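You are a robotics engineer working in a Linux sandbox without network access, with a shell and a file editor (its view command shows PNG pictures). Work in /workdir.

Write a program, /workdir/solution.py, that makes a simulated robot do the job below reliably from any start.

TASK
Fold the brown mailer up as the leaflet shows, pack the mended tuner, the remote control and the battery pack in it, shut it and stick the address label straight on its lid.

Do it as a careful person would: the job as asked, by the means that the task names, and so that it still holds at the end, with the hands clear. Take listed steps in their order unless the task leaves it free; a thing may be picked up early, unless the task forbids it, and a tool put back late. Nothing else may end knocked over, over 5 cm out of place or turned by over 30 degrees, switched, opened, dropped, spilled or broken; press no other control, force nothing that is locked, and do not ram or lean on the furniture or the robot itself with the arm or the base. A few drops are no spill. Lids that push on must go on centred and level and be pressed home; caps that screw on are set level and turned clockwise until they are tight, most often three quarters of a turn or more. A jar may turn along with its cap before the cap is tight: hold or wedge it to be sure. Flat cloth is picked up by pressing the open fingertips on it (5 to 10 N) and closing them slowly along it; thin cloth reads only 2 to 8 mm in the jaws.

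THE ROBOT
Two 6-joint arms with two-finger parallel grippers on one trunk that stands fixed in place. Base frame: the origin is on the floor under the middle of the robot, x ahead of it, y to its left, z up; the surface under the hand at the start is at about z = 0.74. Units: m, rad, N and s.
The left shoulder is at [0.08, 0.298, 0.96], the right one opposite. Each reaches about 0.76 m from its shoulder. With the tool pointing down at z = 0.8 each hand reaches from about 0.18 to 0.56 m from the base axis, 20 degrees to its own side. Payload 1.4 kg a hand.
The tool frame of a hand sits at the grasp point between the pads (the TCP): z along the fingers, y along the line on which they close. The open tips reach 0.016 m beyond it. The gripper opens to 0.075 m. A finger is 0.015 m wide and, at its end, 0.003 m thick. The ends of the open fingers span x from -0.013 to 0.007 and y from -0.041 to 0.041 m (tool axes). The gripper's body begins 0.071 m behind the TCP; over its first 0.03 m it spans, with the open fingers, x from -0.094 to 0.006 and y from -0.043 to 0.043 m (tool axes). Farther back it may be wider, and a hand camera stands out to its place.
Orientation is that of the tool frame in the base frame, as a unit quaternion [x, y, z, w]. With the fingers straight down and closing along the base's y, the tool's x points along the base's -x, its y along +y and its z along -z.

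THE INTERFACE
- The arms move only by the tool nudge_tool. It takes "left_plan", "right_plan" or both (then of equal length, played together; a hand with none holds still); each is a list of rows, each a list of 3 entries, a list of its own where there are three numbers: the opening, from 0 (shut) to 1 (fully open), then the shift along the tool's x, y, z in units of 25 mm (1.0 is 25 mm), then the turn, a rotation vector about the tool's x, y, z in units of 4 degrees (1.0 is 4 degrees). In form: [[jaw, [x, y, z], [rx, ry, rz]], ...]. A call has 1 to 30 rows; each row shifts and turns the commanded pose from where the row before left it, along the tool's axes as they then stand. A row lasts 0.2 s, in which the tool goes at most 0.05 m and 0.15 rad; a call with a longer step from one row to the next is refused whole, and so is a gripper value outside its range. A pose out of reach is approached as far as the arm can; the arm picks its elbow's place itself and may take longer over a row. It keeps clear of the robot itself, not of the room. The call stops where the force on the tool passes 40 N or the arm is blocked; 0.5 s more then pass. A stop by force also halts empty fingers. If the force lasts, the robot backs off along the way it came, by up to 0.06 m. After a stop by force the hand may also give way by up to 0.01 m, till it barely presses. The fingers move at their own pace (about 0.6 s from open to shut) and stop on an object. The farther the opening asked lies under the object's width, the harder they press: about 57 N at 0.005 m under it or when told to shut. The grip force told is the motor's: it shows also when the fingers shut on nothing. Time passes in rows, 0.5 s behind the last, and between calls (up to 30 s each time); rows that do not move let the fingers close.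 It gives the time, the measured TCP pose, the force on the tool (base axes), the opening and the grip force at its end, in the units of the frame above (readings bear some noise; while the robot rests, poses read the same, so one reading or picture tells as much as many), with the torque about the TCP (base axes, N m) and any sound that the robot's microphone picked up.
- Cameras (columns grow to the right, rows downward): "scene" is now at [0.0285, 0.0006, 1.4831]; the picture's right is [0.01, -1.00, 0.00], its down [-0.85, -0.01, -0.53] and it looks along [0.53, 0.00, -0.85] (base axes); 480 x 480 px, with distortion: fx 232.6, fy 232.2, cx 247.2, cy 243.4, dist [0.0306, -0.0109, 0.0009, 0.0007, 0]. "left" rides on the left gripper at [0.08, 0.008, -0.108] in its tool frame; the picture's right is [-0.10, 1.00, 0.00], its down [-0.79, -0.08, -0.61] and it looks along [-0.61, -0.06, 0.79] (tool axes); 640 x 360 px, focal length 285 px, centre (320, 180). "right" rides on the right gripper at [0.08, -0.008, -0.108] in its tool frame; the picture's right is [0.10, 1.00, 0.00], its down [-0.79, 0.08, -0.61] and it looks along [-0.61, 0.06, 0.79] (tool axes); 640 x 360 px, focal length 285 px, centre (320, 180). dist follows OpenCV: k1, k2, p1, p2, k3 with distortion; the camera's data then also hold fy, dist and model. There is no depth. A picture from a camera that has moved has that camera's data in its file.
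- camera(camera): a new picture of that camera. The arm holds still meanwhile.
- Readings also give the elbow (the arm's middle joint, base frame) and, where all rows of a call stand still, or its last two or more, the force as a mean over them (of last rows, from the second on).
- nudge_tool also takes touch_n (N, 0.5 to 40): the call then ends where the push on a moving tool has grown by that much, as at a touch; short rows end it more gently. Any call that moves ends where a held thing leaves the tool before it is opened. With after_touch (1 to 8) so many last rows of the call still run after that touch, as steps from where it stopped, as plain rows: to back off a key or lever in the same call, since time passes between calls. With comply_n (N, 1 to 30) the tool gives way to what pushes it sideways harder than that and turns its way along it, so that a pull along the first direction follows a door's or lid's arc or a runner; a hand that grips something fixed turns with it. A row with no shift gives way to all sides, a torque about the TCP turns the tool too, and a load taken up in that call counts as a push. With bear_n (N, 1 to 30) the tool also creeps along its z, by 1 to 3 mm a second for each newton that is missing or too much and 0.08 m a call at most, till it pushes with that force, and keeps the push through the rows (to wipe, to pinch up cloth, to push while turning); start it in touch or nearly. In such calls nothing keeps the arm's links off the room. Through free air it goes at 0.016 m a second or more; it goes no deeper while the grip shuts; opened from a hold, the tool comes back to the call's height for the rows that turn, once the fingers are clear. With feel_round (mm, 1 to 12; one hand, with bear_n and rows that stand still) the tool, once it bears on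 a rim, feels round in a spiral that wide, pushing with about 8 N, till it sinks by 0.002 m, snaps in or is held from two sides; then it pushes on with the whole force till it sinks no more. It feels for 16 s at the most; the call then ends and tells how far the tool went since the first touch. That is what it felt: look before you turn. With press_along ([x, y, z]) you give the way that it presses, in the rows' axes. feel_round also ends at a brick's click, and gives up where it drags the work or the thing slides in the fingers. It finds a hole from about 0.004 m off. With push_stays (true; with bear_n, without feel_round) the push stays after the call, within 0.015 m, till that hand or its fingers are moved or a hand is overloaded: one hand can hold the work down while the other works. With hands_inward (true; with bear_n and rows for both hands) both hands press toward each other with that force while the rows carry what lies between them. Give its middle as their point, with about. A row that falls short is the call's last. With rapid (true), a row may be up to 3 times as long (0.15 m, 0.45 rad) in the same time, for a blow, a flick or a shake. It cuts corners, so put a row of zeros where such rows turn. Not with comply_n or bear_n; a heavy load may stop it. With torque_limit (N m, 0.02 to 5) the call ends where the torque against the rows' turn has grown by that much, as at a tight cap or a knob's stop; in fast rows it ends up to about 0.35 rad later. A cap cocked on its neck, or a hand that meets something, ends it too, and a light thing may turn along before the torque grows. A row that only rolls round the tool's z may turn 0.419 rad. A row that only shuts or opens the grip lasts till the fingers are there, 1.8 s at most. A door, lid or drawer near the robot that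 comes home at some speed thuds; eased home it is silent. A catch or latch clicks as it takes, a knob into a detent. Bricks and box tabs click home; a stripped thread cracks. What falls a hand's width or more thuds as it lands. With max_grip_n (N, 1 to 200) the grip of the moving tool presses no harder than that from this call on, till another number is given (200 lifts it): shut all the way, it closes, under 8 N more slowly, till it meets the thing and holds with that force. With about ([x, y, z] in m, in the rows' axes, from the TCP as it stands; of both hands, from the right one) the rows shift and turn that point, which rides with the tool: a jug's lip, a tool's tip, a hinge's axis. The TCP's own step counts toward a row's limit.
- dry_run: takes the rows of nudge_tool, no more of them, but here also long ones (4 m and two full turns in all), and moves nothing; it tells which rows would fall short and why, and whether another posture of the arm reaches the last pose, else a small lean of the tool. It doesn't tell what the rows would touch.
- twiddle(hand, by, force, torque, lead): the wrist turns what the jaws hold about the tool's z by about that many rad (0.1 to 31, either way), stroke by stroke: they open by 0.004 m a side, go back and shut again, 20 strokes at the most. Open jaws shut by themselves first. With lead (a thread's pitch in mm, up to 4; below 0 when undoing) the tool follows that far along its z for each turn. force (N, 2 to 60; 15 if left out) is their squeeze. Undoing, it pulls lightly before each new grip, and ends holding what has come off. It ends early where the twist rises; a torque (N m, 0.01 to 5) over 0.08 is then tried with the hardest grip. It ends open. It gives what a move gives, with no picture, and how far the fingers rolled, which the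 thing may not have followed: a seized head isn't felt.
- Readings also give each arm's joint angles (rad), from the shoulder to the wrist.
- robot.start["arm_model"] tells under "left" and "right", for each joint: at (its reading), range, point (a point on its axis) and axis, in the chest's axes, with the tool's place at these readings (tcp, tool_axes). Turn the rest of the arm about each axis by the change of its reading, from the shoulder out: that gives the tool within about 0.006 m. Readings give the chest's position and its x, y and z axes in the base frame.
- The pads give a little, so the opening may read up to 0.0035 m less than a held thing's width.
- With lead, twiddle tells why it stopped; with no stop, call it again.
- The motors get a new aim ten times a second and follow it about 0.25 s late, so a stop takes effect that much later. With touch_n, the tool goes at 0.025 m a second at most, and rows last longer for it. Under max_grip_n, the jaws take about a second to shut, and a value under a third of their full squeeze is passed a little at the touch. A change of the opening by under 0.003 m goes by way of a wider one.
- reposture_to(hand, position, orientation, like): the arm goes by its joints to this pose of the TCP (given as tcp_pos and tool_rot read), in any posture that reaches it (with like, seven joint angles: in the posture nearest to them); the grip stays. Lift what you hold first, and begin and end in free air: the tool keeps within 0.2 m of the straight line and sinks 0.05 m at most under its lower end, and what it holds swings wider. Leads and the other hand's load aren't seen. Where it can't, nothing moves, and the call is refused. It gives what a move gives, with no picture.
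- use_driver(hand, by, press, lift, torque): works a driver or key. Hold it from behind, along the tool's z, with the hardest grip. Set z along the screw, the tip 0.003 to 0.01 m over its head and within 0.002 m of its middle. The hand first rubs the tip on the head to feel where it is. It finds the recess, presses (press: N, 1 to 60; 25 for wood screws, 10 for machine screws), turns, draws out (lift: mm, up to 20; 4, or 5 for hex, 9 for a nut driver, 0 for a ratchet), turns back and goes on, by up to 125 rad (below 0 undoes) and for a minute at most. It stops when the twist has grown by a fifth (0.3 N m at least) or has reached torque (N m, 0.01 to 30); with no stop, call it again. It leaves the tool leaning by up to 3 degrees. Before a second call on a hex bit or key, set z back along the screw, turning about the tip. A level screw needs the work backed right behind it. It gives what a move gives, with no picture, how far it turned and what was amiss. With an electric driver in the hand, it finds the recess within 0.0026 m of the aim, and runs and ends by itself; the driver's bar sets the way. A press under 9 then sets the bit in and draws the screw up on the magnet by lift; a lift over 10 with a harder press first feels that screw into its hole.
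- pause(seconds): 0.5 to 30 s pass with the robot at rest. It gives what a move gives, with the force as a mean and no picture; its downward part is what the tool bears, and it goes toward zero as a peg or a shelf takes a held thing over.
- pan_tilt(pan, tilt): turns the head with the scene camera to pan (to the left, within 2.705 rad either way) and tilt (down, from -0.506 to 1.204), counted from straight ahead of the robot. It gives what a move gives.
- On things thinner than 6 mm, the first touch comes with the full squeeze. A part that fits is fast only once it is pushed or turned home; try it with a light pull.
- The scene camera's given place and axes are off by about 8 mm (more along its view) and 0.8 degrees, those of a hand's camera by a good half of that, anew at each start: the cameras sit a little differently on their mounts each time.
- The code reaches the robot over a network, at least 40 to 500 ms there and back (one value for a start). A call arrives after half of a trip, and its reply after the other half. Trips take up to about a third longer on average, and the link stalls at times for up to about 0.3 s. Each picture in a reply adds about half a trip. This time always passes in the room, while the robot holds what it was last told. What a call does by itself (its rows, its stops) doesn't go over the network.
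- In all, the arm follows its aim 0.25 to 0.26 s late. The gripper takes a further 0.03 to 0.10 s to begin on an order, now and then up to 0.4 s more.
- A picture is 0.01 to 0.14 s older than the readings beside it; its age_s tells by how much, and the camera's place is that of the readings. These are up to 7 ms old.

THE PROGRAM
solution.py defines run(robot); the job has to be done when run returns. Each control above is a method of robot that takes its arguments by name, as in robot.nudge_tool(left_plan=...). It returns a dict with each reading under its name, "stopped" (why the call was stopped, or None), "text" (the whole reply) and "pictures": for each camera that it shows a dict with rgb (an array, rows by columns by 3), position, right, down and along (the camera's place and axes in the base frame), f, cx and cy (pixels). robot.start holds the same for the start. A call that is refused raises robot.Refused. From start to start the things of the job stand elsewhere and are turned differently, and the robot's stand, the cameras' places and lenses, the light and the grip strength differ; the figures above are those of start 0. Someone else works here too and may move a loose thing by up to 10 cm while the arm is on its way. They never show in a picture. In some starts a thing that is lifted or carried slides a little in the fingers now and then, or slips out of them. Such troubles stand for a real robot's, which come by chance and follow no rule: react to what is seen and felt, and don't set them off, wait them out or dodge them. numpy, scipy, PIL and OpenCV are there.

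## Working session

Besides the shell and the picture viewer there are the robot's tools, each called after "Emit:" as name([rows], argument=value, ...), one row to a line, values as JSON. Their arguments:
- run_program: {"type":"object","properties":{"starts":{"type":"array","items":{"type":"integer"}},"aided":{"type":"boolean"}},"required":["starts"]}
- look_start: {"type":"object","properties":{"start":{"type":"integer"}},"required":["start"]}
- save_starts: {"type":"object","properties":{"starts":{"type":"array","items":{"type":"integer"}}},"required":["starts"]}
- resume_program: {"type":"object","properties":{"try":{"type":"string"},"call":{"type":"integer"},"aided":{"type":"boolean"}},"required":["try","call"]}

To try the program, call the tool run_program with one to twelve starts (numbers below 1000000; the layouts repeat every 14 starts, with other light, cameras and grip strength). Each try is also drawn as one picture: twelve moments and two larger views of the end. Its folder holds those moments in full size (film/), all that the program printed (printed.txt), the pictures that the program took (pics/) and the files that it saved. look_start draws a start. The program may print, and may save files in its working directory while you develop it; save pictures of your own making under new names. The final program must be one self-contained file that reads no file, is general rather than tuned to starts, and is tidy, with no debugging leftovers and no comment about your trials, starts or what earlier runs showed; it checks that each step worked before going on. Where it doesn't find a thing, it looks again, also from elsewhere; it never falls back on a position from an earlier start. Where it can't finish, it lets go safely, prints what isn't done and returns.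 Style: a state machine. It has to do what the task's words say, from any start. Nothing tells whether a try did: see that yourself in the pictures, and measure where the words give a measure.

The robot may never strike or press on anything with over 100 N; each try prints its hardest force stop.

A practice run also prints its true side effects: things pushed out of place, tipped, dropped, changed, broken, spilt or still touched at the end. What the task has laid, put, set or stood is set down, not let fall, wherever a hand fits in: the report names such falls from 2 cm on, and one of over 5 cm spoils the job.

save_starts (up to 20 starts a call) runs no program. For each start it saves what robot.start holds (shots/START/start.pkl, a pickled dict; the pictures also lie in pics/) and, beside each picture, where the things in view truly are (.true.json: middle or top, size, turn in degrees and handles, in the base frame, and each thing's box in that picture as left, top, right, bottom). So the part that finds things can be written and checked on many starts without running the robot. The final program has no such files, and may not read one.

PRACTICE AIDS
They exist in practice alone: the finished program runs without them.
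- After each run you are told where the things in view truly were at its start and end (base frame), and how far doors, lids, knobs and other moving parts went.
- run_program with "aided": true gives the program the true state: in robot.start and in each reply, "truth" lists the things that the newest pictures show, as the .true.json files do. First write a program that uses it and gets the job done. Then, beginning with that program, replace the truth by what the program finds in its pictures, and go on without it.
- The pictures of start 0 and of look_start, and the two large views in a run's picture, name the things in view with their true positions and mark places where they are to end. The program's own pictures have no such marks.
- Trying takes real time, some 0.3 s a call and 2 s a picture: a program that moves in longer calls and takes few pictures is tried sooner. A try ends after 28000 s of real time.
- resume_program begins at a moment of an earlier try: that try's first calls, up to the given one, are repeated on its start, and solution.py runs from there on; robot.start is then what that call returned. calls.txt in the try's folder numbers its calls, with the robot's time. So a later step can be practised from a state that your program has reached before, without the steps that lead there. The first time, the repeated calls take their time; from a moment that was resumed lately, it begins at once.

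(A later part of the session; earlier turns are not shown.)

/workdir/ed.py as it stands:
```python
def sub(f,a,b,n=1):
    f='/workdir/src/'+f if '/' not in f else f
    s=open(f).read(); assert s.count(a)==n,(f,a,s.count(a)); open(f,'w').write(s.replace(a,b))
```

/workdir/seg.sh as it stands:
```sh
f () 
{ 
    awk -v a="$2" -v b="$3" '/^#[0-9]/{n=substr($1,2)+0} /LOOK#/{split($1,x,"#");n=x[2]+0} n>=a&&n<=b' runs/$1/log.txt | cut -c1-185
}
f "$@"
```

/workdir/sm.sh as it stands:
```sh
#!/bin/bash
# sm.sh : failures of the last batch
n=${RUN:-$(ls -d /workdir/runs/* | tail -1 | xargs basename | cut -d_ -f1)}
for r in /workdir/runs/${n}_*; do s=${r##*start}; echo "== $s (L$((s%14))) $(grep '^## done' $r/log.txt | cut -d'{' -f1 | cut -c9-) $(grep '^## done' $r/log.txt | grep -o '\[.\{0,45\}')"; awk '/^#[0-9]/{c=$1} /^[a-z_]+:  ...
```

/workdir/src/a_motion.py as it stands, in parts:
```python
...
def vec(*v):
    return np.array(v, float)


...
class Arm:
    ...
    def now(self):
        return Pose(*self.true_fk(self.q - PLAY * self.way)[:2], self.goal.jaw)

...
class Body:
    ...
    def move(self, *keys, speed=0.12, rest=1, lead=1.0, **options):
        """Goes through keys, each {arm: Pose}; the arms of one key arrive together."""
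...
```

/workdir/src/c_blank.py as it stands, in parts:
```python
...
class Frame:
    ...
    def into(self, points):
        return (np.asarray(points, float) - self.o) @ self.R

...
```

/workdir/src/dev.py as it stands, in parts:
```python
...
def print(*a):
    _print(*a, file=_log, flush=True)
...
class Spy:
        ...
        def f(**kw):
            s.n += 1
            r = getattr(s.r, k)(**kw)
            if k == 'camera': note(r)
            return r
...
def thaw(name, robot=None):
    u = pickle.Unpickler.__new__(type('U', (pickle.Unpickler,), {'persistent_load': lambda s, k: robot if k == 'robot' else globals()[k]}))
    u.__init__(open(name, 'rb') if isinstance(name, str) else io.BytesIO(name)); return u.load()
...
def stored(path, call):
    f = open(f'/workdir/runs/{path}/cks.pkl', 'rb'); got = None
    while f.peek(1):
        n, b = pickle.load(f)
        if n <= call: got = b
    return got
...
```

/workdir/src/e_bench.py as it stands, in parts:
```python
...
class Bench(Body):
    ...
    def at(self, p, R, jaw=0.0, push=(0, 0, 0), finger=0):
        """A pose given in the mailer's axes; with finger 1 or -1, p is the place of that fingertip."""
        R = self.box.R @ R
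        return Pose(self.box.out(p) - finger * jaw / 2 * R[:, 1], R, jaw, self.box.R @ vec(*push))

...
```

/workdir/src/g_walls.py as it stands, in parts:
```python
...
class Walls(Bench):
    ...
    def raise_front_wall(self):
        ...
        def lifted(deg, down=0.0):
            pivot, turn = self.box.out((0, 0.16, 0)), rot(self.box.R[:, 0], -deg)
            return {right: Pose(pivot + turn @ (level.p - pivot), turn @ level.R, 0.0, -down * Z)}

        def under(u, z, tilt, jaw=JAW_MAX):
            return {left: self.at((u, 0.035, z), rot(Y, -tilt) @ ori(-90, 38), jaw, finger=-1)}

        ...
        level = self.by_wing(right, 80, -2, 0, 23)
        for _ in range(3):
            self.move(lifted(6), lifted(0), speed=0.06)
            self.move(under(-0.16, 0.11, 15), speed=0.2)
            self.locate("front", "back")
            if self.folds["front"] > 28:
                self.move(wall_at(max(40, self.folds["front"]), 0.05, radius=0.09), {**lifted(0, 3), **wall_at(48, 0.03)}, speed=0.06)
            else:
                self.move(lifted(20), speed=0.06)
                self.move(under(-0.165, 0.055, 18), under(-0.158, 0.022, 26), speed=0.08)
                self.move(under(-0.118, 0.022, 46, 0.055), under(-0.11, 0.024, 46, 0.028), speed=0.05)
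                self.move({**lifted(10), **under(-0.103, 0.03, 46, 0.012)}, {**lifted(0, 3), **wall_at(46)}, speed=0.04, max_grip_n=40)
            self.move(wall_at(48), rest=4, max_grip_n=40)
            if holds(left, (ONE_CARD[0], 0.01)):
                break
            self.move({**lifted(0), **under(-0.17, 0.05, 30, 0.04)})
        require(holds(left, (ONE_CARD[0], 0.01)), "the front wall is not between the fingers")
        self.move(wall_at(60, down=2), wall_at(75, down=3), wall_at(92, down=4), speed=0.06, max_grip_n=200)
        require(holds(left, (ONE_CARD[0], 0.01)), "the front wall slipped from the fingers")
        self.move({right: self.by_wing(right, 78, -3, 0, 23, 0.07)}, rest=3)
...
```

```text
truly, at the start (base frame, m): brown mailer middle [0.383, -0.06, 0.741], turned -77.0 degrees; mended tuner middle [0.509, 0.192, 0.749], turned -37.0 degrees; brown mailer inside top [0.387, -0.059, 0.743], turned -77.0 degrees; remote control middle [0.311, 0.248, 0.748], turned -95.0 degrees; battery pack middle [0.654, 0.279, 0.748], turned 46.0 degrees; address label middle [0.33, -0.402, 0.815], turned -108.0 degrees; brown mailer right front ear middle [0.316, -0.208, 0.741], turned to -0.0 degrees (shut 90.0, open 0.0); brown mailer front wall middle [0.286, -0.083, 0.741], turned to 0.0 degrees (shut 90.0, open 0.0); brown mailer right outer wall middle [0.415, -0.197, 0.741], turned to -0.0 degrees (shut 90.0, open 0.0); brown mailer right wall top middle [0.424, -0.235, 0.741], turned to 0.0 degrees (shut 90.0, open 0.0); brown mailer right inner wall middle [0.433, -0.274, 0.741], turned to 0.0 degrees (shut 90.0, open 0.0); folded grey t-shirt middle [0.409, 0.511, 0.769], turned -89.0 degrees; brown mailer left front ear middle [0.257, 0.043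, 0.741], turned to -0.0 degrees (shut 90.0, open 0.0); brown mailer right back ear middle [0.509, -0.163, 0.741], turned to 0.0 degrees (shut 90.0, open 0.0); brown mailer back wall middle [0.481, -0.037, 0.741], turned to 0.0 degrees (shut 90.0, open 0.0); folded grey t-shirt middle [0.426, 0.516, 0.749], turned -91.0 degrees
truly, at the end (base frame, m): address label middle [0.458, -0.081, 0.814], turned -65.0 degrees; label feeder middle [0.361, -0.412, 0.777], turned -108.0 degrees; folded grey t-shirt middle [0.409, 0.511, 0.769], turned -89.0 degrees; folded grey t-shirt middle [0.426, 0.516, 0.749], turned -91.0 degrees; green t-shirt middle [0.578, -0.456, 0.763], its own corners (two of the hem, then the upper outer ends) [[0.646, -0.397, 0.746], [0.562, -0.477, 0.742], [0.535, -0.291, 0.741], [0.7, -0.364, 0.742]], the middle of its top edge [0.594, -0.321, 0.748], 21% lying open; parts board middle [0.425, 0.805, 0.75], turned -90.0 degrees; brown mailer right front ear middle [0.454, -0.167, 0.779], turned to 89.5 degrees (shut 90.0, open 0.0)
truly, parts that move: brown mailer right front ear turns from 90 (shut) to 0 (open) degrees: -0 at the start, -0 to 172 on the way, 89.5 at the end; brown mailer front wall turns from 90 (shut) to 0 (open) degrees: 0 at the start, 0 to 90.1 on the way, 84.8 at the end; brown mailer right outer wall turns from 90 (shut) to 0 (open) degrees: -0 at the start, -0.3 to 90.4 on the way, 89.6 at the end; brown mailer right wall top turns from 90 (shut) to 0 (open) degrees: 0 at the start, 0 to 94.9 on the way, 89.1 at the end; brown mailer right inner wall turns from 90 (shut) to 0 (open) degrees: 0 at the start, -0.2 to 111.5 on the way, 90.3 at the end; brown mailer left front ear turns from 90 (shut) to 0 (open) degrees: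 -0 at the start, -0 to 172 on the way, 89.5 at the end; brown mailer right back ear turns from 90 (shut) to 0 (open) degrees: 0 at the start, -5.3 to 170.7 on the way, 89.5 at the end; brown mailer back wall turns from 90 (shut) to 0 (open) degrees: 0 at the start, -0.1 to 91.2 on the way, 90.9 at the end

start 47: the program ran to its end; ended at 1066 s after 747 calls; force stops 0; side effects: none; picture: runs/102_start47/film.png
truly, at the start (base frame, m): brown mailer middle [0.38, 0.066, 0.742], turned -75.0 degrees; mended tuner middle [0.548, 0.339, 0.749], turned -13.0 degrees; brown mailer inside top [0.384, 0.067, 0.743], turned -75.0 degrees; remote control middle [0.345, 0.345, 0.748], turned -88.0 degrees; battery pack middle [0.688, 0.307, 0.748], turned -116.0 degrees; address label middle [0.344, -0.385, 0.815], turned -93.0 degrees; brown mailer left wall top middle [0.334, 0.239, 0.742], turned to -0.0 degrees (shut 90.0, open 0.0); brown mailer left inner wall middle [0.323, 0.277, 0.742], turned to -0.0 degrees (shut 90.0, open 0.0); brown mailer left outer wall middle [0.344, 0.201, 0.742], turned to 0.1 degrees (shut 90.0, open 0.0); brown mailer right front ear middle [0.318, -0.085, 0.742], turned to 0.0 degrees (shut 90.0, open 0.0); brown mailer front wall middle [0.283, 0.039, 0.741], turned to 0.0 degrees (shut 90.0, open 0.0); brown mailer left front ear middle [0.251, 0.164, 0.741], turned to -0.0 degrees (shut 90.0, open 0.0); brown mailer left back ear middle [0.443, 0.216, 0.742], turned to 0.0 degrees (shut 90.0, open 0.0); brown mailer right outer wall middle [0.417, -0.07, 0.742], turned to 0.0 degrees (shut 90.0, open 0.0); brown mailer right wall top middle [0.427, -0.108, 0.742], turned to -0.0 degrees (shut 90.0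, open 0.0); brown mailer right inner wall middle [0.437, -0.146, 0.742], turned to -0.0 degrees (shut 90.0, open 0.0)
truly, at the end (base frame, m): address label middle [0.463, -0.088, 0.821], turned -65.0 degrees; label feeder middle [0.377, -0.387, 0.777], turned -93.0 degrees; folded grey t-shirt middle [0.458, 0.561, 0.769], turned -89.0 degrees; folded grey t-shirt middle [0.475, 0.566, 0.749], turned -91.0 degrees; brown mailer right front ear middle [0.453, -0.182, 0.779], turned to 89.5 degrees (shut 90.0, open 0.0); brown mailer right wall top middle [0.488, -0.166, 0.815], turned to 86.4 degrees (shut 90.0, open 0.0); green t-shirt middle [0.629, -0.405, 0.762], its own corners (two of the hem, then the upper outer ends) [[0.696, -0.346, 0.746], [0.612, -0.427, 0.742], [0.587, -0.241, 0.741], [0.75, -0.314, 0.741]], the middle of its top edge [0.645, -0.271, 0.748], 21% lying open; brown mailer right outer wall middle [0.49, -0.169, 0.778], turned to 89.6 degrees (shut 90.0, open 0.0)
truly, parts that move: brown mailer left wall top turns from 90 (shut) to 0 (open) degrees: -0 at the start, -0.2 to 99.5 on the way, 89.1 at the end; brown mailer left inner wall turns from 90 (shut) to 0 (open) degrees: -0 at the start, -0.4 to 110.9 on the way, 90.2 at the end; brown mailer left outer wall turns from 90 (shut) to 0 (open) degrees: 0.1 at the start, -0.1 to 90.4 on the way, 89.6 at the end; brown mailer right front ear turns from 90 (shut) to 0 (open) degrees: 0 at the start, 0 to 172 on the way, 89.5 at the end; brown mailer front wall turns from 90 (shut) to 0 (open) degrees: 0 at the start, 0 to 91.6 on the way, 84.3 at the end; brown mailer left front ear turns from 90 (shut) to 0 (open) degrees: -0 at the start, -0 to 172 on the way, 89.5 at the end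; brown mailer left back ear turns from 90 (shut) to 0 (open) degrees: 0 at the start, -5.5 to 171.6 on the way, 89.5 at the end; brown mailer right outer wall turns from 90 (shut) to 0 (open) degrees: 0 at the start, -0.1 to 90.4 on the way, 89.6 at the end

start 48: the program ran to its end; ended at 690 s after 352 calls; force stops 0; side effects: none; picture: runs/102_start48/film.png
truly, at the start (base frame, m): brown mailer middle [0.298, 0.048, 0.741], turned -74.0 degrees; mended tuner middle [0.492, 0.353, 0.749], turned -19.0 degrees; brown mailer inside top [0.302, 0.049, 0.743], turned -74.0 degrees; remote control middle [0.335, 0.376, 0.748], turned -68.0 degrees; battery pack middle [0.642, 0.268, 0.748], turned 142.0 degrees; address label middle [0.338, -0.325, 0.815], turned -104.0 degrees; brown mailer left inner wall middle [0.237, 0.258, 0.741], turned to 0.0 degrees (shut 90.0, open 0.0); brown mailer left wall top middle [0.248, 0.22, 0.741], turned to 0.0 degrees (shut 90.0, open 0.0); brown mailer front wall middle [0.201, 0.02, 0.741], turned to 0.0 degrees (shut 90.0, open 0.0); brown mailer right front ear middle [0.238, -0.104, 0.741], turned to -0.0 degrees (shut 90.0, open 0.0); brown mailer left outer wall middle [0.259, 0.182, 0.741], turned to 0.0 degrees (shut 90.0, open 0.0); brown mailer right outer wall middle [0.337, -0.087, 0.741], turned to -0.0 degrees (shut 90.0, open 0.0); brown mailer left back ear middle [0.357, 0.199, 0.741], turned to 0.0 degrees (shut 90.0, open 0.0); brown mailer right wall top middle [0.348, -0.125, 0.741], turned to 0.0 degrees (shut 90.0, open 0.0); brown mailer back wall middle [0.395, 0.075, 0.741], turned to -0.0 degrees (shut 90.0, open 0.0); brown mailer right back ear middle [0.429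, -0.049, 0.741], turned to 0.0 degrees (shut 90.0, open 0.0)
truly, at the end (base frame, m): brown mailer middle [0.492, 0.101, 0.741], turned -116.0 degrees; mended tuner middle [0.466, 0.418, 0.749], turned -4.0 degrees; brown mailer inside top [0.495, 0.099, 0.743], turned -116.0 degrees; remote control middle [0.61, 0.441, 0.748], turned -75.0 degrees; battery pack middle [0.655, 0.333, 0.748], turned 116.0 degrees; address label middle [0.338, -0.325, 0.815], turned -104.0 degrees; folded grey t-shirt middle [0.408, 0.611, 0.769], turned -89.0 degrees; label feeder middle [0.37, -0.333, 0.777], turned -104.0 degrees; folded grey t-shirt middle [0.425, 0.616, 0.749], turned -91.0 degrees; brown mailer left front ear middle [0.474, 0.251, 0.773], turned to 13.8 degrees (shut 90.0, open 0.0); green t-shirt middle [0.578, -0.356, 0.763], its own corners (two of the hem, then the upper outer ends) [[0.646, -0.296, 0.746], [0.562, -0.377, 0.742], [0.535, -0.191, 0.741], [0.7, -0.264, 0.741]], the middle of its top edge [0.594, -0.22, 0.748], 21% lying open; brown mailer front wall middle [0.413, 0.138, 0.769], turned to 50.3 degrees (shut 90.0, open 0.0); brown mailer left inner wall middle [0.587, 0.298, 0.743], turned to 0.8 degrees (shut 90.0, open 0.0)
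truly, parts that move: brown mailer left inner wall turns from 90 (shut) to 0 (open) degrees: 0 at the start, 0 to 1.1 on the way, 0.8 at the end; brown mailer left wall top turns from 90 (shut) to 0 (open) degrees: 0 at the start, 0 to 1.1 on the way, 0.7 at the end; brown mailer front wall turns from 90 (shut) to 0 (open) degrees: 0 at the start, -2.3 to 91 on the way, 50.3 at the end; brown mailer right front ear turns from 90 (shut) to 0 (open) degrees: -0 at the start, -0 to 172 on the way, 73.3 at the end; brown mailer left outer wall turns from 90 (shut) to 0 (open) degrees: 0 at the start, -0.3 to 2.2 on the way, 0.1 at the end; brown mailer right outer wall turns from 90 (shut) to 0 (open) degrees: -0 at the start, -0.2 to 3.6 on the way, 0 at the end; brown mailer left back ear turns from 90 (shut) to 0 (open) degrees: 0 at the start, -4.3 to 0.1 on the way, -1.1 at the end; brown mailer right wall top turns from 90 (shut) to 0 (open) degrees: 0 at the start, 0 to 0.2 on the way, 0.2 at the end

start 49: the program ran to its end; ended at 1016 s after 692 calls; force stops 0; side effects: none; picture: runs/102_start49/film.png
truly, at the start (base frame, m): brown mailer middle [0.339, -0.079, 0.741], turned -87.0 degrees; mended tuner middle [0.462, 0.175, 0.749], turned 24.0 degrees; brown mailer inside top [0.343, -0.079, 0.743], turned -87.0 degrees; remote control middle [0.224, 0.223, 0.748], turned -91.0 degrees; battery pack middle [0.563, 0.225, 0.748], turned -43.0 degrees; address label middle [0.284, -0.462, 0.815], turned -100.0 degrees; brown mailer left inner wall middle [0.329, 0.14, 0.741], turned to 0.0 degrees (shut 90.0, open 0.0); brown mailer left wall top middle [0.33, 0.101, 0.741], turned to 0.0 degrees (shut 90.0, open 0.0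); brown mailer left outer wall middle [0.332, 0.061, 0.741], turned to 0.0 degrees (shut 90.0, open 0.0); brown mailer left front ear middle [0.234, 0.045, 0.741], turned to -0.0 degrees (shut 90.0, open 0.0); brown mailer front wall middle [0.238, -0.084, 0.741], turned to 0.0 degrees (shut 90.0, open 0.0); brown mailer right outer wall middle [0.345, -0.219, 0.741], turned to -0.0 degrees (shut 90.0, open 0.0); brown mailer right front ear middle [0.245, -0.212, 0.741], turned to -0.0 degrees (shut 90.0, open 0.0); brown mailer left back ear middle [0.432, 0.054, 0.741], turned to 0.0 degrees (shut 90.0, open 0.0); brown mailer right wall top middle [0.347, -0.259, 0.741], turned to 0.0 degrees (shut 90.0, open 0.0); brown mailer back wall middle [0.439, -0.075, 0.741], turned to 0.0 degrees (shut 90.0, open 0.0)
truly, at the end (base frame, m): address label middle [0.447, -0.081, 0.814], turned -68.0 degrees; label feeder middle [0.317, -0.468, 0.777], turned -100.0 degrees; folded grey t-shirt middle [0.358, 0.463, 0.769], turned -88.0 degrees; folded grey t-shirt middle [0.376, 0.468, 0.749], turned -91.0 degrees; black socket collar middle [0.34, 0.705, 0.753], turned -90.0 degrees; green t-shirt middle [0.528, -0.506, 0.763], its own corners (two of the hem, then the upper outer ends) [[0.596, -0.447, 0.746], [0.512, -0.527, 0.742], [0.485, -0.341, 0.741], [0.65, -0.414, 0.742]], the middle of its top edge [0.544, -0.371, 0.748], 21% lying open; red socket collar middle [0.34, 0.751, 0.753], turned -90.0 degrees; parts board middle [0.375, 0.755, 0.75], turned -90.0 degrees; display block middle [0.457, 0.71, 0.755], turned -90.0 degrees; brown mailer right front ear middle [0.445, -0.162, 0.779], turned to 89.6 degrees (shut 90.0, open 0.0); brown mailer right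 wall top middle [0.481, -0.147, 0.815], turned to 87.2 degrees (shut 90.0, open 0.0)
truly, parts that move: brown mailer left inner wall turns from 90 (shut) to 0 (open) degrees: 0 at the start, 0 to 112 on the way, 90.5 at the end; brown mailer left wall top turns from 90 (shut) to 0 (open) degrees: 0 at the start, 0 to 90.9 on the way, 88.9 at the end; brown mailer left outer wall turns from 90 (shut) to 0 (open) degrees: 0 at the start, -0.1 to 90.4 on the way, 89.6 at the end; brown mailer left front ear turns from 90 (shut) to 0 (open) degrees: -0 at the start, -0 to 172 on the way, 89.6 at the end; brown mailer front wall turns from 90 (shut) to 0 (open) degrees: 0 at the start, 0 to 91.3 on the way, 84.3 at the end; brown mailer right outer wall turns from 90 (shut) to 0 (open) degrees: -0 at the start, -0 to 90.3 on the way, 89.6 at the end; brown mailer right front ear turns from 90 (shut) to 0 (open) degrees: -0 at the start, -0 to 172 on the way, 89.6 at the end; brown mailer left back ear turns from 90 (shut) to 0 (open) degrees: 0 at the start, -5 to 171.3 on the way, 89.6 at the end

start 50: the program ran to its end; ended at 1018 s after 722 calls; force stops 1, the hardest at 40 N; side effects: none; picture: runs/102_start50/film.png
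truly, at the start (base frame, m): brown mailer middle [0.266, -0.03, 0.741], turned -121.0 degrees; mended tuner middle [0.439, 0.241, 0.749], turned -176.0 degrees; brown mailer inside top [0.269, -0.032, 0.743], turned -121.0 degrees; remote control middle [0.244, 0.238, 0.748], turned -72.0 degrees; battery pack middle [0.496, 0.155, 0.748], turned 26.0 degrees; address label middle [0.265, -0.473, 0.815], turned -90.0 degrees; brown mailer right back ear middle [0.285, -0.191, 0.741], turned to 0.0 degrees (shut 90.0, open 0.0); brown mailer back wall middle [0.352, -0.081, 0.741], turned to -0.0 degrees (shut 90.0, open 0.0); brown mailer right outer wall middle [0.194, -0.15, 0.741], turned to -0.0 degrees (shut 90.0, open 0.0); brown mailer right lid wing middle [0.376, -0.235, 0.741], turned to 0.0 degrees (shut 90.0, open 0.0); brown mailer lid middle [0.437, -0.132, 0.741], turned to -0.0 degrees (shut 90.0, open 0.0); brown mailer left front ear middle [0.246, 0.132, 0.741], turned to -0.0 degrees (shut 90.0, open 0.0); brown mailer left wall top middle [0.358, 0.125, 0.741], turned to 0.0 degrees (shut 90.0, open 0.0); brown mailer left outer wall middle [0.337, 0.09, 0.741], turned to -0.0 degrees (shut 90.0, open 0.0); brown mailer right wall top middle [0.174, -0.184, 0.741], turned to 0.0 degrees (shut 90.0, open 0.0); brown mailer left inner wall middle [0.378, 0.158, 0.741], turned to 0.0 degrees (shut 90.0, open 0.0)
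truly, at the end (base frame, m): address label middle [0.46, -0.083, 0.814], turned -74.0 degrees; label feeder middle [0.298, -0.473, 0.777], turned -90.0 degrees; folded grey t-shirt middle [0.358, 0.464, 0.769], turned -88.0 degrees; folded grey t-shirt middle [0.376, 0.467, 0.749], turned -91.0 degrees; black socket collar middle [0.34, 0.705, 0.753], turned -90.0 degrees; red socket collar middle [0.34, 0.751, 0.753], turned -90.0 degrees; green t-shirt middle [0.528, -0.506, 0.763], its own corners (two of the hem, then the upper outer ends) [[0.596, -0.446, 0.746], [0.512, -0.527, 0.742], [0.485, -0.341, 0.741], [0.65, -0.414, 0.742]], the middle of its top edge [0.544, -0.371, 0.748], 21% lying open; parts board middle [0.375, 0.755, 0.75], turned -90.0 degrees; display block middle [0.457, 0.71, 0.755], turned -90.0 degrees; switch rotor middle [0.395, 0.805, 0.755], turned -90.0 degrees; block battery middle [0.457, 0.803, 0.756], turned -90.0 degrees; brown mailer right front ear middle [0.45, -0.163, 0.779], turned to 89.5 degrees (shut 90.0, open 0.0); brown mailer right wall top middle [0.487, -0.152, 0.815], turned to 89.1 degrees (shut 90.0, open 0.0)
truly, parts that move: brown mailer right back ear turns from 90 (shut) to 0 (open) degrees: 0 at the start, -5 to 170.2 on the way, 89.6 at the end; brown mailer back wall turns from 90 (shut) to 0 (open) degrees: -0 at the start, -0 to 93.4 on the way, 90.8 at the end; brown mailer right outer wall turns from 90 (shut) to 0 (open) degrees: -0 at the start, -0.1 to 90.4 on the way, 89.6 at the end; brown mailer right lid wing turns from 90 (shut) to 0 (open) degrees: 0 at the start, -7.2 to 172 on the way, 103 at the end; brown mailer lid turns from 90 (shut) to 0 (open) degrees: -0 at the start, -28.3 to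 91.6 on the way, 91.4 at the end; brown mailer left front ear turns from 90 (shut) to 0 (open) degrees: -0 at the start, -0 to 172 on the way, 89.6 at the end; brown mailer left wall top turns from 90 (shut) to 0 (open) degrees: 0 at the start, 0 to 98.7 on the way, 90.2 at the end; brown mailer left outer wall turns from 90 (shut) to 0 (open) degrees: -0 at the start, -0 to 90.4 on the way, 89.6 at the end

start 51: the program ran to its end; ended at 1211 s after 731 calls; force stops 0; side effects: none; picture: runs/102_start51/film.png
truly, at the start (base frame, m): brown mailer middle [0.355, 0.123, 0.741], turned -97.0 degrees; mended tuner middle [0.639, 0.32, 0.749], turned -2.0 degrees; brown mailer inside top [0.359, 0.123, 0.743], turned -97.0 degrees; remote control middle [0.324, 0.42, 0.748], turned -74.0 degrees; battery pack middle [0.601, 0.416, 0.748], turned -97.0 degrees; address label middle [0.317, -0.223, 0.815], turned -112.0 degrees; brown mailer left front ear middle [0.273, 0.264, 0.741], turned to -0.0 degrees (shut 90.0, open 0.0); brown mailer right front ear middle [0.24, 0.008, 0.741], turned to -0.0 degrees (shut 90.0, open 0.0); brown mailer right outer wall middle [0.337, -0.016, 0.741], turned to 0.0 degrees (shut 90.0, open 0.0); brown mailer left outer wall middle [0.373, 0.262, 0.741], turned to -0.0 degrees (shut 90.0, open 0.0); brown mailer right wall top middle [0.332, -0.055, 0.741], turned to 0.0 degrees (shut 90.0, open 0.0); brown mailer left wall top middle [0.378, 0.302, 0.741], turned to 0.0 degrees (shut 90.0, open 0.0); brown mailer left inner wall middle [0.383, 0.341, 0.741], turned to 0.0 degrees (shut 90.0, open 0.0); brown mailer right inner wall middle [0.327, -0.094, 0.741], turned to 0.0 degrees (shut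 90.0, open 0.0); brown mailer front wall middle [0.255, 0.136, 0.741], turned to 0.0 degrees (shut 90.0, open 0.0); brown mailer right back ear middle [0.437, -0.017, 0.741], turned to 0.0 degrees (shut 90.0, open 0.0)
truly, at the end (base frame, m): address label middle [0.462, -0.029, 0.814], turned -67.0 degrees; folded grey t-shirt middle [0.459, 0.661, 0.769], turned -89.0 degrees; label feeder middle [0.347, -0.236, 0.777], turned -111.0 degrees; folded grey t-shirt middle [0.476, 0.666, 0.749], turned -91.0 degrees
truly, parts that move: brown mailer left front ear turns from 90 (shut) to 0 (open) degrees: -0 at the start, -0 to 172 on the way, 89.8 at the end; brown mailer right front ear turns from 90 (shut) to 0 (open) degrees: -0 at the start, -0 to 172 on the way, 89.5 at the end; brown mailer right outer wall turns from 90 (shut) to 0 (open) degrees: 0 at the start, -0.1 to 90.4 on the way, 89.6 at the end; brown mailer left outer wall turns from 90 (shut) to 0 (open) degrees: -0 at the start, -0.2 to 90.4 on the way, 89.6 at the end; brown mailer right wall top turns from 90 (shut) to 0 (open) degrees: 0 at the start, -0.3 to 92.2 on the way, 85.5 at the end; brown mailer left wall top turns from 90 (shut) to 0 (open) degrees: 0 at the start, 0 to 99.4 on the way, 88.8 at the end; brown mailer left inner wall turns from 90 (shut) to 0 (open) degrees: 0 at the start, -0.2 to 112.1 on the way, 90.6 at the end; brown mailer right inner wall turns from 90 (shut) to 0 (open) degrees: 0 at the start, -0.5 to 109.3 on the way, 93.9 at the end

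start 52: the program ran to its end; ended at 1014 s after 686 calls; force stops 0; side effects: none; picture: runs/102_start52/film.png
truly, at the start (base frame, m): brown mailer middle [0.368, 0.023, 0.741], turned -72.0 degrees; mended tuner middle [0.511, 0.296, 0.749], turned -34.0 degrees; brown mailer inside top [0.372, 0.024, 0.743], turned -72.0 degrees; remote control middle [0.314, 0.327, 0.748], turned 59.0 degrees; battery pack middle [0.631, 0.276, 0.748], turned -116.0 degrees; address label middle [0.297, -0.359, 0.815], turned -102.0 degrees; brown mailer front wall middle [0.273, -0.008, 0.741], turned to 0.0 degrees (shut 90.0, open 0.0); brown mailer right front ear middle [0.314, -0.13, 0.741], turned to -0.0 degrees (shut 90.0, open 0.0); brown mailer right outer wall middle [0.412, -0.11, 0.741], turned to -0.0 degrees (shut 90.0, open 0.0); brown mailer right wall top middle [0.424, -0.148, 0.741], turned to 0.0 degrees (shut 90.0, open 0.0); brown mailer left wall top middle [0.313, 0.194, 0.741], turned to 0.0 degrees (shut 90.0, open 0.0); brown mailer left inner wall middle [0.301, 0.231, 0.741], turned to 0.0 degrees (shut 90.0, open 0.0); brown mailer left front ear middle [0.234, 0.115, 0.741], turned to -0.0 degrees (shut 90.0, open 0.0); brown mailer left outer wall middle [0.325, 0.156, 0.741], turned to 0.0 degrees (shut 90.0, open 0.0); brown mailer right inner wall middle [0.436, -0.186, 0.741], turned to 0.0 degrees (shut 90.0, open 0.0); brown mailer back wall middle [0.464, 0.054, 0.741], turned to -0.0 degrees (shut 90.0, open 0.0)
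truly, at the end (base frame, m): address label middle [0.449, -0.071, 0.814], turned -73.0 degrees; label feeder middle [0.329, -0.366, 0.777], turned -102.0 degrees; folded grey t-shirt middle [0.409, 0.561, 0.769], turned -89.0 degrees; folded grey t-shirt middle [0.426, 0.566, 0.749], turned -91.0 degrees; green t-shirt middle [0.578, -0.406, 0.763], its own corners (two of the hem, then the upper outer ends) [[0.646, -0.347, 0.746], [0.562, -0.427, 0.742], [0.535, -0.241, 0.741], [0.7, -0.314, 0.741]], the middle of its top edge [0.594, -0.271, 0.748], 21% lying open; brown mailer right front ear middle [0.445, -0.165, 0.779], turned to 89.5 degrees (shut 90.0, open 0.0); brown mailer right wall top middle [0.482, -0.153, 0.815], turned to 85.9 degrees (shut 90.0, open 0.0)
truly, parts that move: brown mailer front wall turns from 90 (shut) to 0 (open) degrees: 0 at the start, 0 to 90.2 on the way, 84.3 at the end; brown mailer right front ear turns from 90 (shut) to 0 (open) degrees: -0 at the start, -0 to 172 on the way, 89.5 at the end; brown mailer right outer wall turns from 90 (shut) to 0 (open) degrees: -0 at the start, -0.1 to 90.4 on the way, 89.6 at the end; brown mailer right wall top turns from 90 (shut) to 0 (open) degrees: 0 at the start, -0.4 to 92.3 on the way, 85.9 at the end; brown mailer left wall top turns from 90 (shut) to 0 (open) degrees: 0 at the start, -0.1 to 95.2 on the way, 88.7 at the end; brown mailer left inner wall turns from 90 (shut) to 0 (open) degrees: 0 at the start, -0.3 to 111.4 on the way, 90.6 at the end; brown mailer left front ear turns from 90 (shut) to 0 (open) degrees: -0 at the start, -0 to 172 on the way, 89.7 at the end; brown mailer left outer wall turns from 90 (shut) to 0 (open) degrees: 0 at the start, 0 to 90.4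 on the way, 89.6 at the end

start 53: the program ran to its end; ended at 1259 s after 735 calls; force stops 0; side effects: none; picture: runs/102_start53/film.png
truly, at the start (base frame, m): brown mailer middle [0.386, -0.011, 0.741], turned -87.0 degrees; mended tuner middle [0.548, 0.233, 0.749], turned 5.0 degrees; brown mailer inside top [0.39, -0.011, 0.743], turned -87.0 degrees; remote control middle [0.358, 0.298, 0.748], turned -81.0 degrees; battery pack middle [0.706, 0.187, 0.748], turned -135.0 degrees; address label middle [0.378, -0.364, 0.815], turned -98.0 degrees; brown mailer front wall middle [0.286, -0.016, 0.741], turned to 0.0 degrees (shut 90.0, open 0.0); brown mailer right front ear middle [0.293, -0.145, 0.741], turned to -0.0 degrees (shut 90.0, open 0.0); folded grey t-shirt middle [0.459, 0.511, 0.769], turned -89.0 degrees; brown mailer right outer wall middle [0.393, -0.151, 0.741], turned to -0.0 degrees (shut 90.0, open 0.0); folded grey t-shirt middle [0.476, 0.516, 0.749], turned -91.0 degrees; brown mailer right wall top middle [0.395, -0.191, 0.741], turned to 0.0 degrees (shut 90.0, open 0.0); brown mailer left front ear middle [0.281, 0.113, 0.741], turned to -0.0 degrees (shut 90.0, open 0.0); brown mailer right inner wall middle [0.397, -0.23, 0.741], turned to 0.0 degrees (shut 90.0, open 0.0); brown mailer left outer wall middle [0.379, 0.129, 0.741], turned to 0.0 degrees (shut 90.0, open 0.0); brown mailer back wall middle [0.487, -0.006, 0.741], turned to 0.0 degrees (shut 90.0, open 0.0)
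truly, at the end (base frame, m): address label middle [0.452, -0.077, 0.814], turned -65.0 degrees; label feeder middle [0.411, -0.369, 0.777], turned -98.0 degrees; folded grey t-shirt middle [0.459, 0.511, 0.769], turned -89.0 degrees; folded grey t-shirt middle [0.476, 0.516, 0.749], turned -91.0 degrees; green t-shirt middle [0.628, -0.456, 0.763], its own corners (two of the hem, then the upper outer ends) [[0.696, -0.397, 0.746], [0.612, -0.477, 0.742], [0.585, -0.291, 0.741], [0.75, -0.364, 0.742]], the middle of its top edge [0.644, -0.321, 0.748], 21% lying open; brown mailer right front ear middle [0.453, -0.162, 0.779], turned to 89.5 degrees (shut 90.0, open 0.0); parts board middle [0.475, 0.805, 0.75], turned -90.0 degrees
truly, parts that move: brown mailer front wall turns from 90 (shut) to 0 (open) degrees: 0 at the start, 0 to 91.4 on the way, 84.4 at the end; brown mailer right front ear turns from 90 (shut) to 0 (open) degrees: -0 at the start, -0 to 172 on the way, 89.5 at the end; brown mailer right outer wall turns from 90 (shut) to 0 (open) degrees: -0 at the start, -0.1 to 90.4 on the way, 89.6 at the end; brown mailer right wall top turns from 90 (shut) to 0 (open) degrees: 0 at the start, -0.4 to 91.8 on the way, 86.2 at the end; brown mailer left front ear turns from 90 (shut) to 0 (open) degrees: -0 at the start, -0 to 172 on the way, 89.6 at the end; brown mailer right inner wall turns from 90 (shut) to 0 (open) degrees: 0 at the start, -0.7 to 109.7 on the way, 93.2 at the end; brown mailer left outer wall turns from 90 (shut) to 0 (open) degrees: 0 at the start, 0 to 90.4 on the way, 89.6 at the end; brown mailer back wall turns from 90 (shut) to 0 (open) degrees: 0 at the start, 0 to 91.6 on the way, 90.9 at the end

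start 55: the program ran to its end; ended at 1211 s after 656 calls; force stops 0; side effects: none; picture: runs/102_start55/film.png
truly, at the start (base frame, m): brown mailer middle [0.338, 0.011, 0.741], turned -94.0 degrees; mended tuner middle [0.51, 0.327, 0.749], turned 35.0 degrees; brown mailer inside top [0.342, 0.011, 0.743], turned -94.0 degrees; remote control middle [0.3, 0.352, 0.748], turned -86.0 degrees; battery pack middle [0.236, 0.275, 0.748], turned -97.0 degrees; address label middle [0.253, -0.364, 0.815], turned -113.0 degrees; brown mailer left inner wall middle [0.354, 0.229, 0.742], turned to 0.0 degrees (shut 90.0, open 0.0); brown mailer right front ear middle [0.23, -0.11, 0.741], turned to 0.0 degrees (shut 90.0, open 0.0); brown mailer front wall middle [0.238, 0.018, 0.741], turned to 0.0 degrees (shut 90.0, open 0.0); brown mailer right outer wall middle [0.328, -0.129, 0.741], turned to 0.0 degrees (shut 90.0, open 0.0); brown mailer left wall top middle [0.351, 0.19, 0.742], turned to 0.0 degrees (shut 90.0, open 0.0); brown mailer right wall top middle [0.325, -0.169, 0.742], turned to 0.0 degrees (shut 90.0, open 0.0); brown mailer left outer wall middle [0.348, 0.15, 0.741], turned to 0.0 degrees (shut 90.0, open 0.0); brown mailer right inner wall middle [0.322, -0.208, 0.742], turned to 0.0 degrees (shut 90.0, open 0.0); brown mailer right back ear middle [0.428, -0.125, 0.741], turned to 0.0 degrees (shut 90.0, open 0.0); brown mailer back wall middle [0.439, 0.003, 0.741], turned to -0.0 degrees (shut 90.0, open 0.0)
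truly, at the end (base frame, m): address label middle [0.253, -0.364, 0.815], turned -113.0 degrees; label feeder middle [0.283, -0.377, 0.777], turned -113.0 degrees; folded grey t-shirt middle [0.409, 0.561, 0.769], turned -89.0 degrees; folded grey t-shirt middle [0.426, 0.566, 0.749], turned -91.0 degrees; green t-shirt middle [0.578, -0.406, 0.763], its own corners (two of the hem, then the upper outer ends) [[0.646, -0.347, 0.746], [0.562, -0.427, 0.742], [0.535, -0.241, 0.741], [0.7, -0.314, 0.742]], the middle of its top edge [0.594, -0.271, 0.748], 21% lying open; brown mailer right front ear middle [0.449, -0.161, 0.779], turned to 89.5 degrees (shut 90.0, open 0.0); brown mailer right wall top middle [0.486, -0.15, 0.815], turned to 87.3 degrees (shut 90.0, open 0.0)
truly, parts that move: brown mailer left inner wall turns from 90 (shut) to 0 (open) degrees: 0 at the start, -0.3 to 108.5 on the way, 89.1 at the end; brown mailer right front ear turns from 90 (shut) to 0 (open) degrees: 0 at the start, 0 to 172 on the way, 89.5 at the end; brown mailer front wall turns from 90 (shut) to 0 (open) degrees: 0 at the start, 0 to 91.6 on the way, 84.5 at the end; brown mailer right outer wall turns from 90 (shut) to 0 (open) degrees: 0 at the start, -0.1 to 90.4 on the way, 89.6 at the end; brown mailer left wall top turns from 90 (shut) to 0 (open) degrees: 0 at the start, 0 to 99.5 on the way, 90.3 at the end; brown mailer right wall top turns from 90 (shut) to 0 (open) degrees: 0 at the start, -0.2 to 93.2 on the way, 87.3 at the end; brown mailer left outer wall turns from 90 (shut) to 0 (open) degrees: 0 at the start, 0 to 90.4 on the way, 89.6 at the end; brown mailer right inner wall turns from 90 (shut) to 0 (open) degrees: 0 at the start, -0.4 to 111.6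 on the way, 92.1 at the end
```

```bash
cd /workdir; cp -r src old/src_102; bash sm.sh; grep -c 'slide+8' runs/102_*/log.txt | tr '\n' ' '
```

```text
== 43 (L1) call 723 t 1184 12:51:18  ['the address label is not stuck straight on t
   #168 raise_front_wall: the front wall slipped from the fingers
   #513 pack: the mailer has moved
   #707 turn_parcel: the mailer does not look as it should
== 44 (L2) call 671 t 1027 12:48:04  []
== 45 (L3) call 669 t 1115 12:50:02  []
== 46 (L4) call 675 t 1049 12:48:12  []
== 47 (L5) call 747 t 1066 12:50:19  []
   #79 make_room: the arms were stopped in row 8 (left hand): the arm was blocked; the commanded pose is now the measured one
== 48 (L6) call 352 t 690 12:38:12  ['the mailer is not folded up', 'the mended tu
   #106 bend_wing: the arms were stopped in row 7 (right hand): the arm was blocked (hand on something outside); the commanded pos
   #296 raise_side: the mailer has moved
   #317 assess: the mailer does not look as it should
   #337 assess: the mailer does not look as it should
== 49 (L7) call 692 t 1016 12:48:08  []
== 50 (L8) call 722 t 1018 12:47:48  []
== 51 (L9) call 731 t 1211 12:52:04  []
   #623 lay_label: the arms were stopped in row 2 (right hand): the arm was blocked; the commanded pose is now the measured one
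== 52 (L10) call 686 t 1014 12:47:20  []
== 53 (L11) call 735 t 1259 12:52:28  []
   #55 make_room: the mended tuner slipped from the fingers
   #433 pack: the mended tuner slipped from the fingers
== 55 (L13) call 656 t 1211 12:49:57  ['the address label is not stuck straight on t
   #641 lay_label: the label is not in the fingers
runs/102_start43/log.txt:8 runs/102_start44/log.txt:5 runs/102_start45/log.txt:5 runs/102_start46/log.txt:5 runs/102_start47/log.txt:5 runs/102_start48/log.txt:5 runs/102_start49/log.txt:6 runs/102_start50/log.txt:5 runs/102_start51/log.txt:5 runs/102_start52/log.txt:5 runs/102_start53/log.txt:5 runs/102_start55/log.txt:5 
```

```bash
cd /workdir; bash seg.sh 102_start43 152 168 | cut -c1-140| sed 's/raise_front_wall//'; for s in 44 45 46 47 48 49 50 51 52 53 55; do echo "=== $s"; awk '/^## raise_front_wall/{p=1} /^## hold_right/{exit} /^## release/{if(p)exit} p' runs/102_start$s/log.txt | grep -E '\+(26|28|33):|bear_on\+3' | cut -c1-120 | sed 's/raise_front_wall//; s/ [lr][a-z]*=-\?[0-9]*//g'; done
```

```text
#152 set_back_wall+26: (424,28)y1 B=80 Lid=1 lw=-3 | le(-1,0,-4)F(6,1,0)
#153 set_back_wall+27: (425,29)y1  | le(0,-1,-2)F(3,1,0)
##  call 153 t 260 12:26:23
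#154 +18: (444,32)y-15 t2 B=82 Lid=-4 lfe=1 ro=2 | re(-2,-2,-5)F(1,0,2)w2.1
#155 +19: (444,32)y-15 t2  | le(0,-1,-2)F(4,0,0)
   LOOK#159 +20 q0.39 0.5s mv(4,2,-2) err(0,-2,0.4) F=-2/0 B=82/82
#160 +24: (449,46)y-14 t17 B=80 rfe=1 ro=0 | re(1,0,-1)F(-5,-4,-2)w2.1
#161 +25: (449,46)y-14 t17 B=78 lo=2 rw=-0 | le(-2,-1,-3)F(1,0,2)
#162 +26: (463,41)y-14 t18 F=3 B=84 Lid=-11 | le(-1,0,1)F(0,1,4)
#163 +27: (480,25)y-20 t5 F=14 B=96 rw=-5 | le(4,1,4)F(-4,0,-3)w4.4 re(9,-3,-5)F(1,-2,6)w2.1
#164 +28: (480,25)y-21 t5 F=16 | le(3,1,4)F(-5,1,-1)w4.4
   !! stopped in row 13 (left hand): the held thing left the tool; the commanded pose is now the measured one
#168 +33: (470,27)y-19 t1 F=14 B=87 Lid=-8 lo=0 | le(-13,4,-13)F(-2,0,1)
: the front wall slipped from the fingers
## FAILED 
## release call 172 t 288 12:27:13
=== 44
#146 +26: (472,-19)y-14 t17 F=11 B=90 Lid=-15 | le(5,0,7)F(-1,1,4)
#148 +28: (462,-27)y-22 t5 F=40 | le(8,0,9)F(-3,0,-2)w2.6
#149 +33: (463,-26)y-22 F=89 B=86 | le(9,-1,-1)F(-5,-1,6)w2.6
#162 bear_on+3: (432,-27)y2 F=91 | le(2,-1,-1)F(-4,0,9)w2.4
=== 45
#160 +26: (466,-32)y-14 t17 F=8 B=86 Lid=-12 | le(5,2,4)F(0,1,5)
#162 +28: (458,-42)y-21 t4 F=39 | le(9,-1,9)F(-2,1,-2)w2.6
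#163 +33: (458,-42)y-21 F=88 B=82 | le(10,-3,3)F(-4,0,6)w2.6
#176 bear_on+3: (443,-40)y0 F=90 | le(3,-1,1)F(-4,3,11)w2.6
=== 46
#175 +26: (471,16)y-15 t17 F=10 B=86 Lid=-12 | le(3,3,6)F(-1,2,2)
#177 +28: (466,5)y-22 t2 F=41 | le(10,1,9)F(-2,-1,-2)w2.7
#178 +33: (467,5)y-22 F=86 B=88 | le(13,-2,6)F(-4,-1,9)w2.7
#191 bear_on+3: (443,1)y4 F=90 | le(5,-1,-2)F(-2,2,7)w2.7
=== 47
#215 +26: (471,-30)y-14 t17 F=8 B=85 Lid=-12 | le(3,2,6)F(-1,1,5)
#217 +28: (465,-40)y-21 t2 F=41 | le(9,2,10)F(-2,1,0)w2.8
#218 +33: (465,-40)y-21 F=87 B=84 | le(13,-1,7)F(-3,0,9)w2.8
#231 bear_on+3: (443,-47)y1 F=90 | le(4,-1,-2)F(-4,4,8)w2.5
=== 48
#196 +26: (463,123)y-12 t17 F=-2 | le(-2,1,-1)F(0,0,4)
#198 +28: (467,109)y-22 t2 F=38 | le(12,4,12)F(-2,1,-2)w3.0
#199 +33: (467,108)y-22 F=84 B=91 Lid=-15 | le(22,2,14)F(-3,0,12)w2.4
#217 bear_on+3: (443,105)y6 F=88 | le(8,-1,0)F(-3,2,7)w2.4
=== 49
#158 +26: (465,-1)y-15 t17 F=10 B=84 Lid=-9 | le(4,2,7)F(-2,1,5)
#160 +28: (456,-9)y-21 t3 F=41 | le(9,3,8)F(-2,0,-2)w2.6
#161 +33: (456,-8)y-22 F=89 B=78 | le(8,1,-1)F(-5,-3,6)w2.3
#179 bear_on+3: (429,-17)y-2 t1 F=90 | le(2,2,-2)F(-3,-3,9)w2.3
=== 50
#194 +26: (471,-4)y-17 t18 F=3 B=85 Lid=-11 | le(-1,3,1)F(1,1,4)
#196 +28: (474,-22)y-23 t4 F=37 | le(11,-1,12)F(-2,1,-3)w3.1
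#197 +33: (474,-21)y-22 F=85 B=89 | le(18,-4,12)F(-3,-1,9)w2.7
#215 bear_on+3: (440,-24)y0 F=89 | le(7,-1,-1)F(-3,3,8)w2.4
=== 51
#139 +26: (463,124)y-13 t17 F=7 B=84 Lid=-9 | le(4,0,5)F(-2,1,5)
#141 +28: (462,113)y-21 t4 F=38 | le(13,0,13)F(-2,-1,-3)w2.8
#142 +33: (462,113)y-21 F=86 B=82 | le(16,0,7)F(-5,-1,9)w2.8
#155 bear_on+3: (444,108)y9 F=90 | le(5,-1,-1)F(-3,2,9)w2.6
=== 52
#179 +26: (473,66)y-14 t17 F=7 B=90 Lid=-16 | le(2,1,5)F(-1,2,4)
#181 +28: (474,54)y-21 t4 F=38 | le(13,2,12)F(-1,0,-2)w2.6
#182 +33: (474,54)y-21 F=86 B=90 | le(15,0,6)F(-3,-2,8)w2.6
#195 bear_on+3: (447,52)y6 F=90 | le(5,0,-1)F(-4,1,7)w2.6
=== 53
#172 +26: (471,-19)y-14 t17 F=8 B=90 Lid=-14 | le(3,2,6)F(-1,2,3)
#174 +28: (465,-26)y-21 t5 F=40 | le(9,2,10)F(-2,-1,-2)w2.5
#175 +33: (465,-26)y-21 F=88 B=85 | le(9,-1,1)F(-4,-2,6)w2.5
#188 bear_on+3: (442,-27)y1 F=91 | le(2,-1,-2)F(-4,0,8)w2.5
=== 55
#156 +26: (470,62)y-14 t17 F=8 B=90 Lid=-16 | le(4,2,5)F(-1,2,5)
#158 +28: (466,52)y-20 t4 F=40 | le(11,0,10)F(-2,0,-2)w2.9
#159 +33: (466,52)y-20 F=88 B=87 | le(12,-2,3)F(-5,-1,7)w2.7
#172 bear_on+3: (445,52)y5 F=90 | le(4,0,0)F(-4,2,11)w2.7
```

```bash
cd /workdir; cat > fw.py <<'E'
from lib import *
for run,calls in (('102_start43',(161,162,163)),('102_start44',(145,146,147))):
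  for c in calls:
    j,T,n=thaw(stored(run,c)); f=lambda k:(j.box.into(vec(*T['brown mailer'+k]['centre']))*1e3).round()
    L=j.left; tip=L.now.p-L.width/2*L.now.R[:,1]
    print(c,'floor',f(''),'front',f(' front wall'),'lfe',f(' left front ear'),'rfe',f(' right front ear'),'li',f(' left inner wall'),'tip',(j.box.into(tip)*1e3).round(),round(L.width*1e3))
E
python3 fw.py
```

```text
161 floor [ 1. 16. 59.] front [-99.  13.  53.] lfe [-99. 136.  16.] rfe [ -96. -111.   91.] li [-79. 204.   4.] tip [-159.   34.   19.] 73
162 floor [16. 15. 56.] front [-85.  11.  50.] lfe [-85. 135.  13.] rfe [ -82. -112.   88.] li [-79. 204.   4.] tip [-111.   35.   25.] 28
163 floor [36.  3.  8.] front [-61.  12.  25.] lfe [-48. 141.  26.] rfe [ -72. -116.   23.] li [-79. 204.   4.] tip [-92.  41.  36.] 4
145 floor [-6. 19. 58.] front [-105.   14.   52.] lfe [-109.  137.   16.] rfe [ -99. -109.   90.] li [-141.  190.    2.] tip [-161.   36.   18.] 75
146 floor [15. 17. 54.] front [-85.  13.  56.] lfe [-89. 135.  19.] rfe [ -79. -111.   94.] li [-141.  190.    2.] tip [-105.   35.   30.] 29
147 floor [7. 7. 7.] front [-82.  14.  37.] lfe [-71. 143.  38.] rfe [ -92. -114.   35.] li [-141.  190.    2.] tip [-87.  40.  42.] 3
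```

```bash
cd /workdir; python3 - <<'E'
from ed import sub
sub('g_walls.py','self.move(under(-0.118, 0.022, 46, 0.055), under(-0.11, 0.024, 46, 0.028), speed=0.05)','self.move(under(-0.135, 0.013, 38), under(-0.116, 0.011, 45, 0.065), under(-0.109, 0.016, 46, 0.032), speed=0.05)')
sub('g_walls.py','**under(-0.103, 0.03, 46, 0.012)','**under(-0.102, 0.028, 46, 0.014)')
sub('g_walls.py','self.at((u, 0.035, z)','self.at((u, 0.03, z)')
sub('g_walls.py','self.move(lifted(20), speed=0.06)','self.move(lifted(22), speed=0.06)')
E
python3 scan.py front "(-0.05,0.03,0.11)" "(0.435,0.445,0.455)" "(-20,-15,-11)" | sed 's/raise_f/rf/g; s/   */  /g'
bash seg.sh 102_start43 400 513 | grep -E '^## |latch|LOOK|slide|click|carry|!!' | cut -c1-150 | tail -48
```

```text
== front y -0.05  cols yaw (-20, -15, -11)
0.435 .  .  rf+26body:9  
0.445 .  .  .  
0.455 .  .  .  
== front y 0.03  cols yaw (-20, -15, -11)
0.435 .  .  rf+26body:14  
0.445 .  .  .  
0.455 .  .  .  
== front y 0.11  cols yaw (-20, -15, -11)
0.435 .  .  rf+26body:11  
0.445 .  .  .  
0.455 .  .  rf+24r:3J3  
   LOOK#403 raise_side+22 q0.42 0.4s mv(2,-0,-0) err(4,0,-0.6) rw=-2
   LOOK#410 raise_side+27 q0.37 0.5s mv(-6,9,0) err(2,0,1.7) ro=31/37
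## roll_side call 412 t 655 12:39:06
   LOOK#417 roll_side+17 q0.38 0.5s mv(-2,-4,-0) err(-0,-3,1.3) ro=55/51
   LOOK#422 roll_side+20 q0.40 0.5s mv(3,5,-0) err(3,2,-0.1) rt=66/63
## latch_side call 425 t 675 12:39:54
#426 latch_side+10: (426,118)y0 ri=106 | re(0,0,10)F(1,1,4)w12.0
   LOOK#430 latch_side+11 q0.46 0.3s mv(-1,-0,-0) err(2,1,-0.1) 
#431 latch_side+12: (427,117)y0 rbe=90 ri=108 | re(-10,-3,4)F(0,2,2)w11.4
#432 latch_side+13: (428,117)y1  | re(-13,0,4)F(-4,-1,16)w11.2
#433 clicks_under+1: (428,117)y1 rt=70 | re(-15,1,1)F(-3,-1,21)w13.5
#434 clicks_under+2: (428,117)y1 ri=109 | re(-15,0,0)F(-4,-1,20)w8.7
   !! heard: click, click
#435 clicks_under+3: (428,117)y1 rt=83 ri=96 | re(-16,1,-1)F(-3,0,19)w12.5
#439 latch_side+17: (429,120)y1  | re(-2,1,5)F(2,1,0)w12.7
## finish_side call 442 t 703 12:40:48
## turn_tray call 442 t 703 12:40:48
   LOOK#448 take_wall+5 q0.39 0.4s mv(0,1,4) err(3,3,0.1) 
#451 carry_tray+7: (426,122)y4 t2  | re(-1,1,-3)F(-3,-3,0)w8.6
#452 slide+8: (421,-33)y40 t4  | re(7,2,2)F(0,2,-1)w8.6
   LOOK#461 carry_tray+11 q0.44 0.4s mv(12,-1,-1) err(4,3,0.6) 
## pack call 462 t 734 12:41:30
#473 carry+1: (428,-38)y38  | le(-1,0,-1)F(0,0,-3)
#474 carry+1: (428,-38)y38  | le(-3,1,-2)F(0,3,-3)
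   LOOK#478 pack+14 q0.43 0.4s mv(-3,-0,-0) err(1,2,0.4) 
#479 carry+1: (428,-38)y38  | le(-1,2,-6)F(0,4,-1)
#480 carry+1: (428,-38)y38  | le(-2,3,-6)F(-1,-1,2)
## check_inside call 483 t 765 12:42:10
## pack call 487 t 772 12:42:18
#497 carry+1: (428,-38)y38  | le(-2,0,-3)F(0,-2,-2)
#498 carry+1: (399,-71)y43 Lid=-3 | le(0,4,-2)F(3,-5,-2)
#499 carry+1: (399,-71)y43 Lid=-5 | le(-1,3,-4)F(0,1,1)
## pack call 502 t 799 12:42:51
#512 carry+1: (392,-74)y46  | le(1,-1,-1)F(0,-1,-2)
#513 carry+1: (392,-74)y46  | le(-3,1,0)F(0,2,-2)
```

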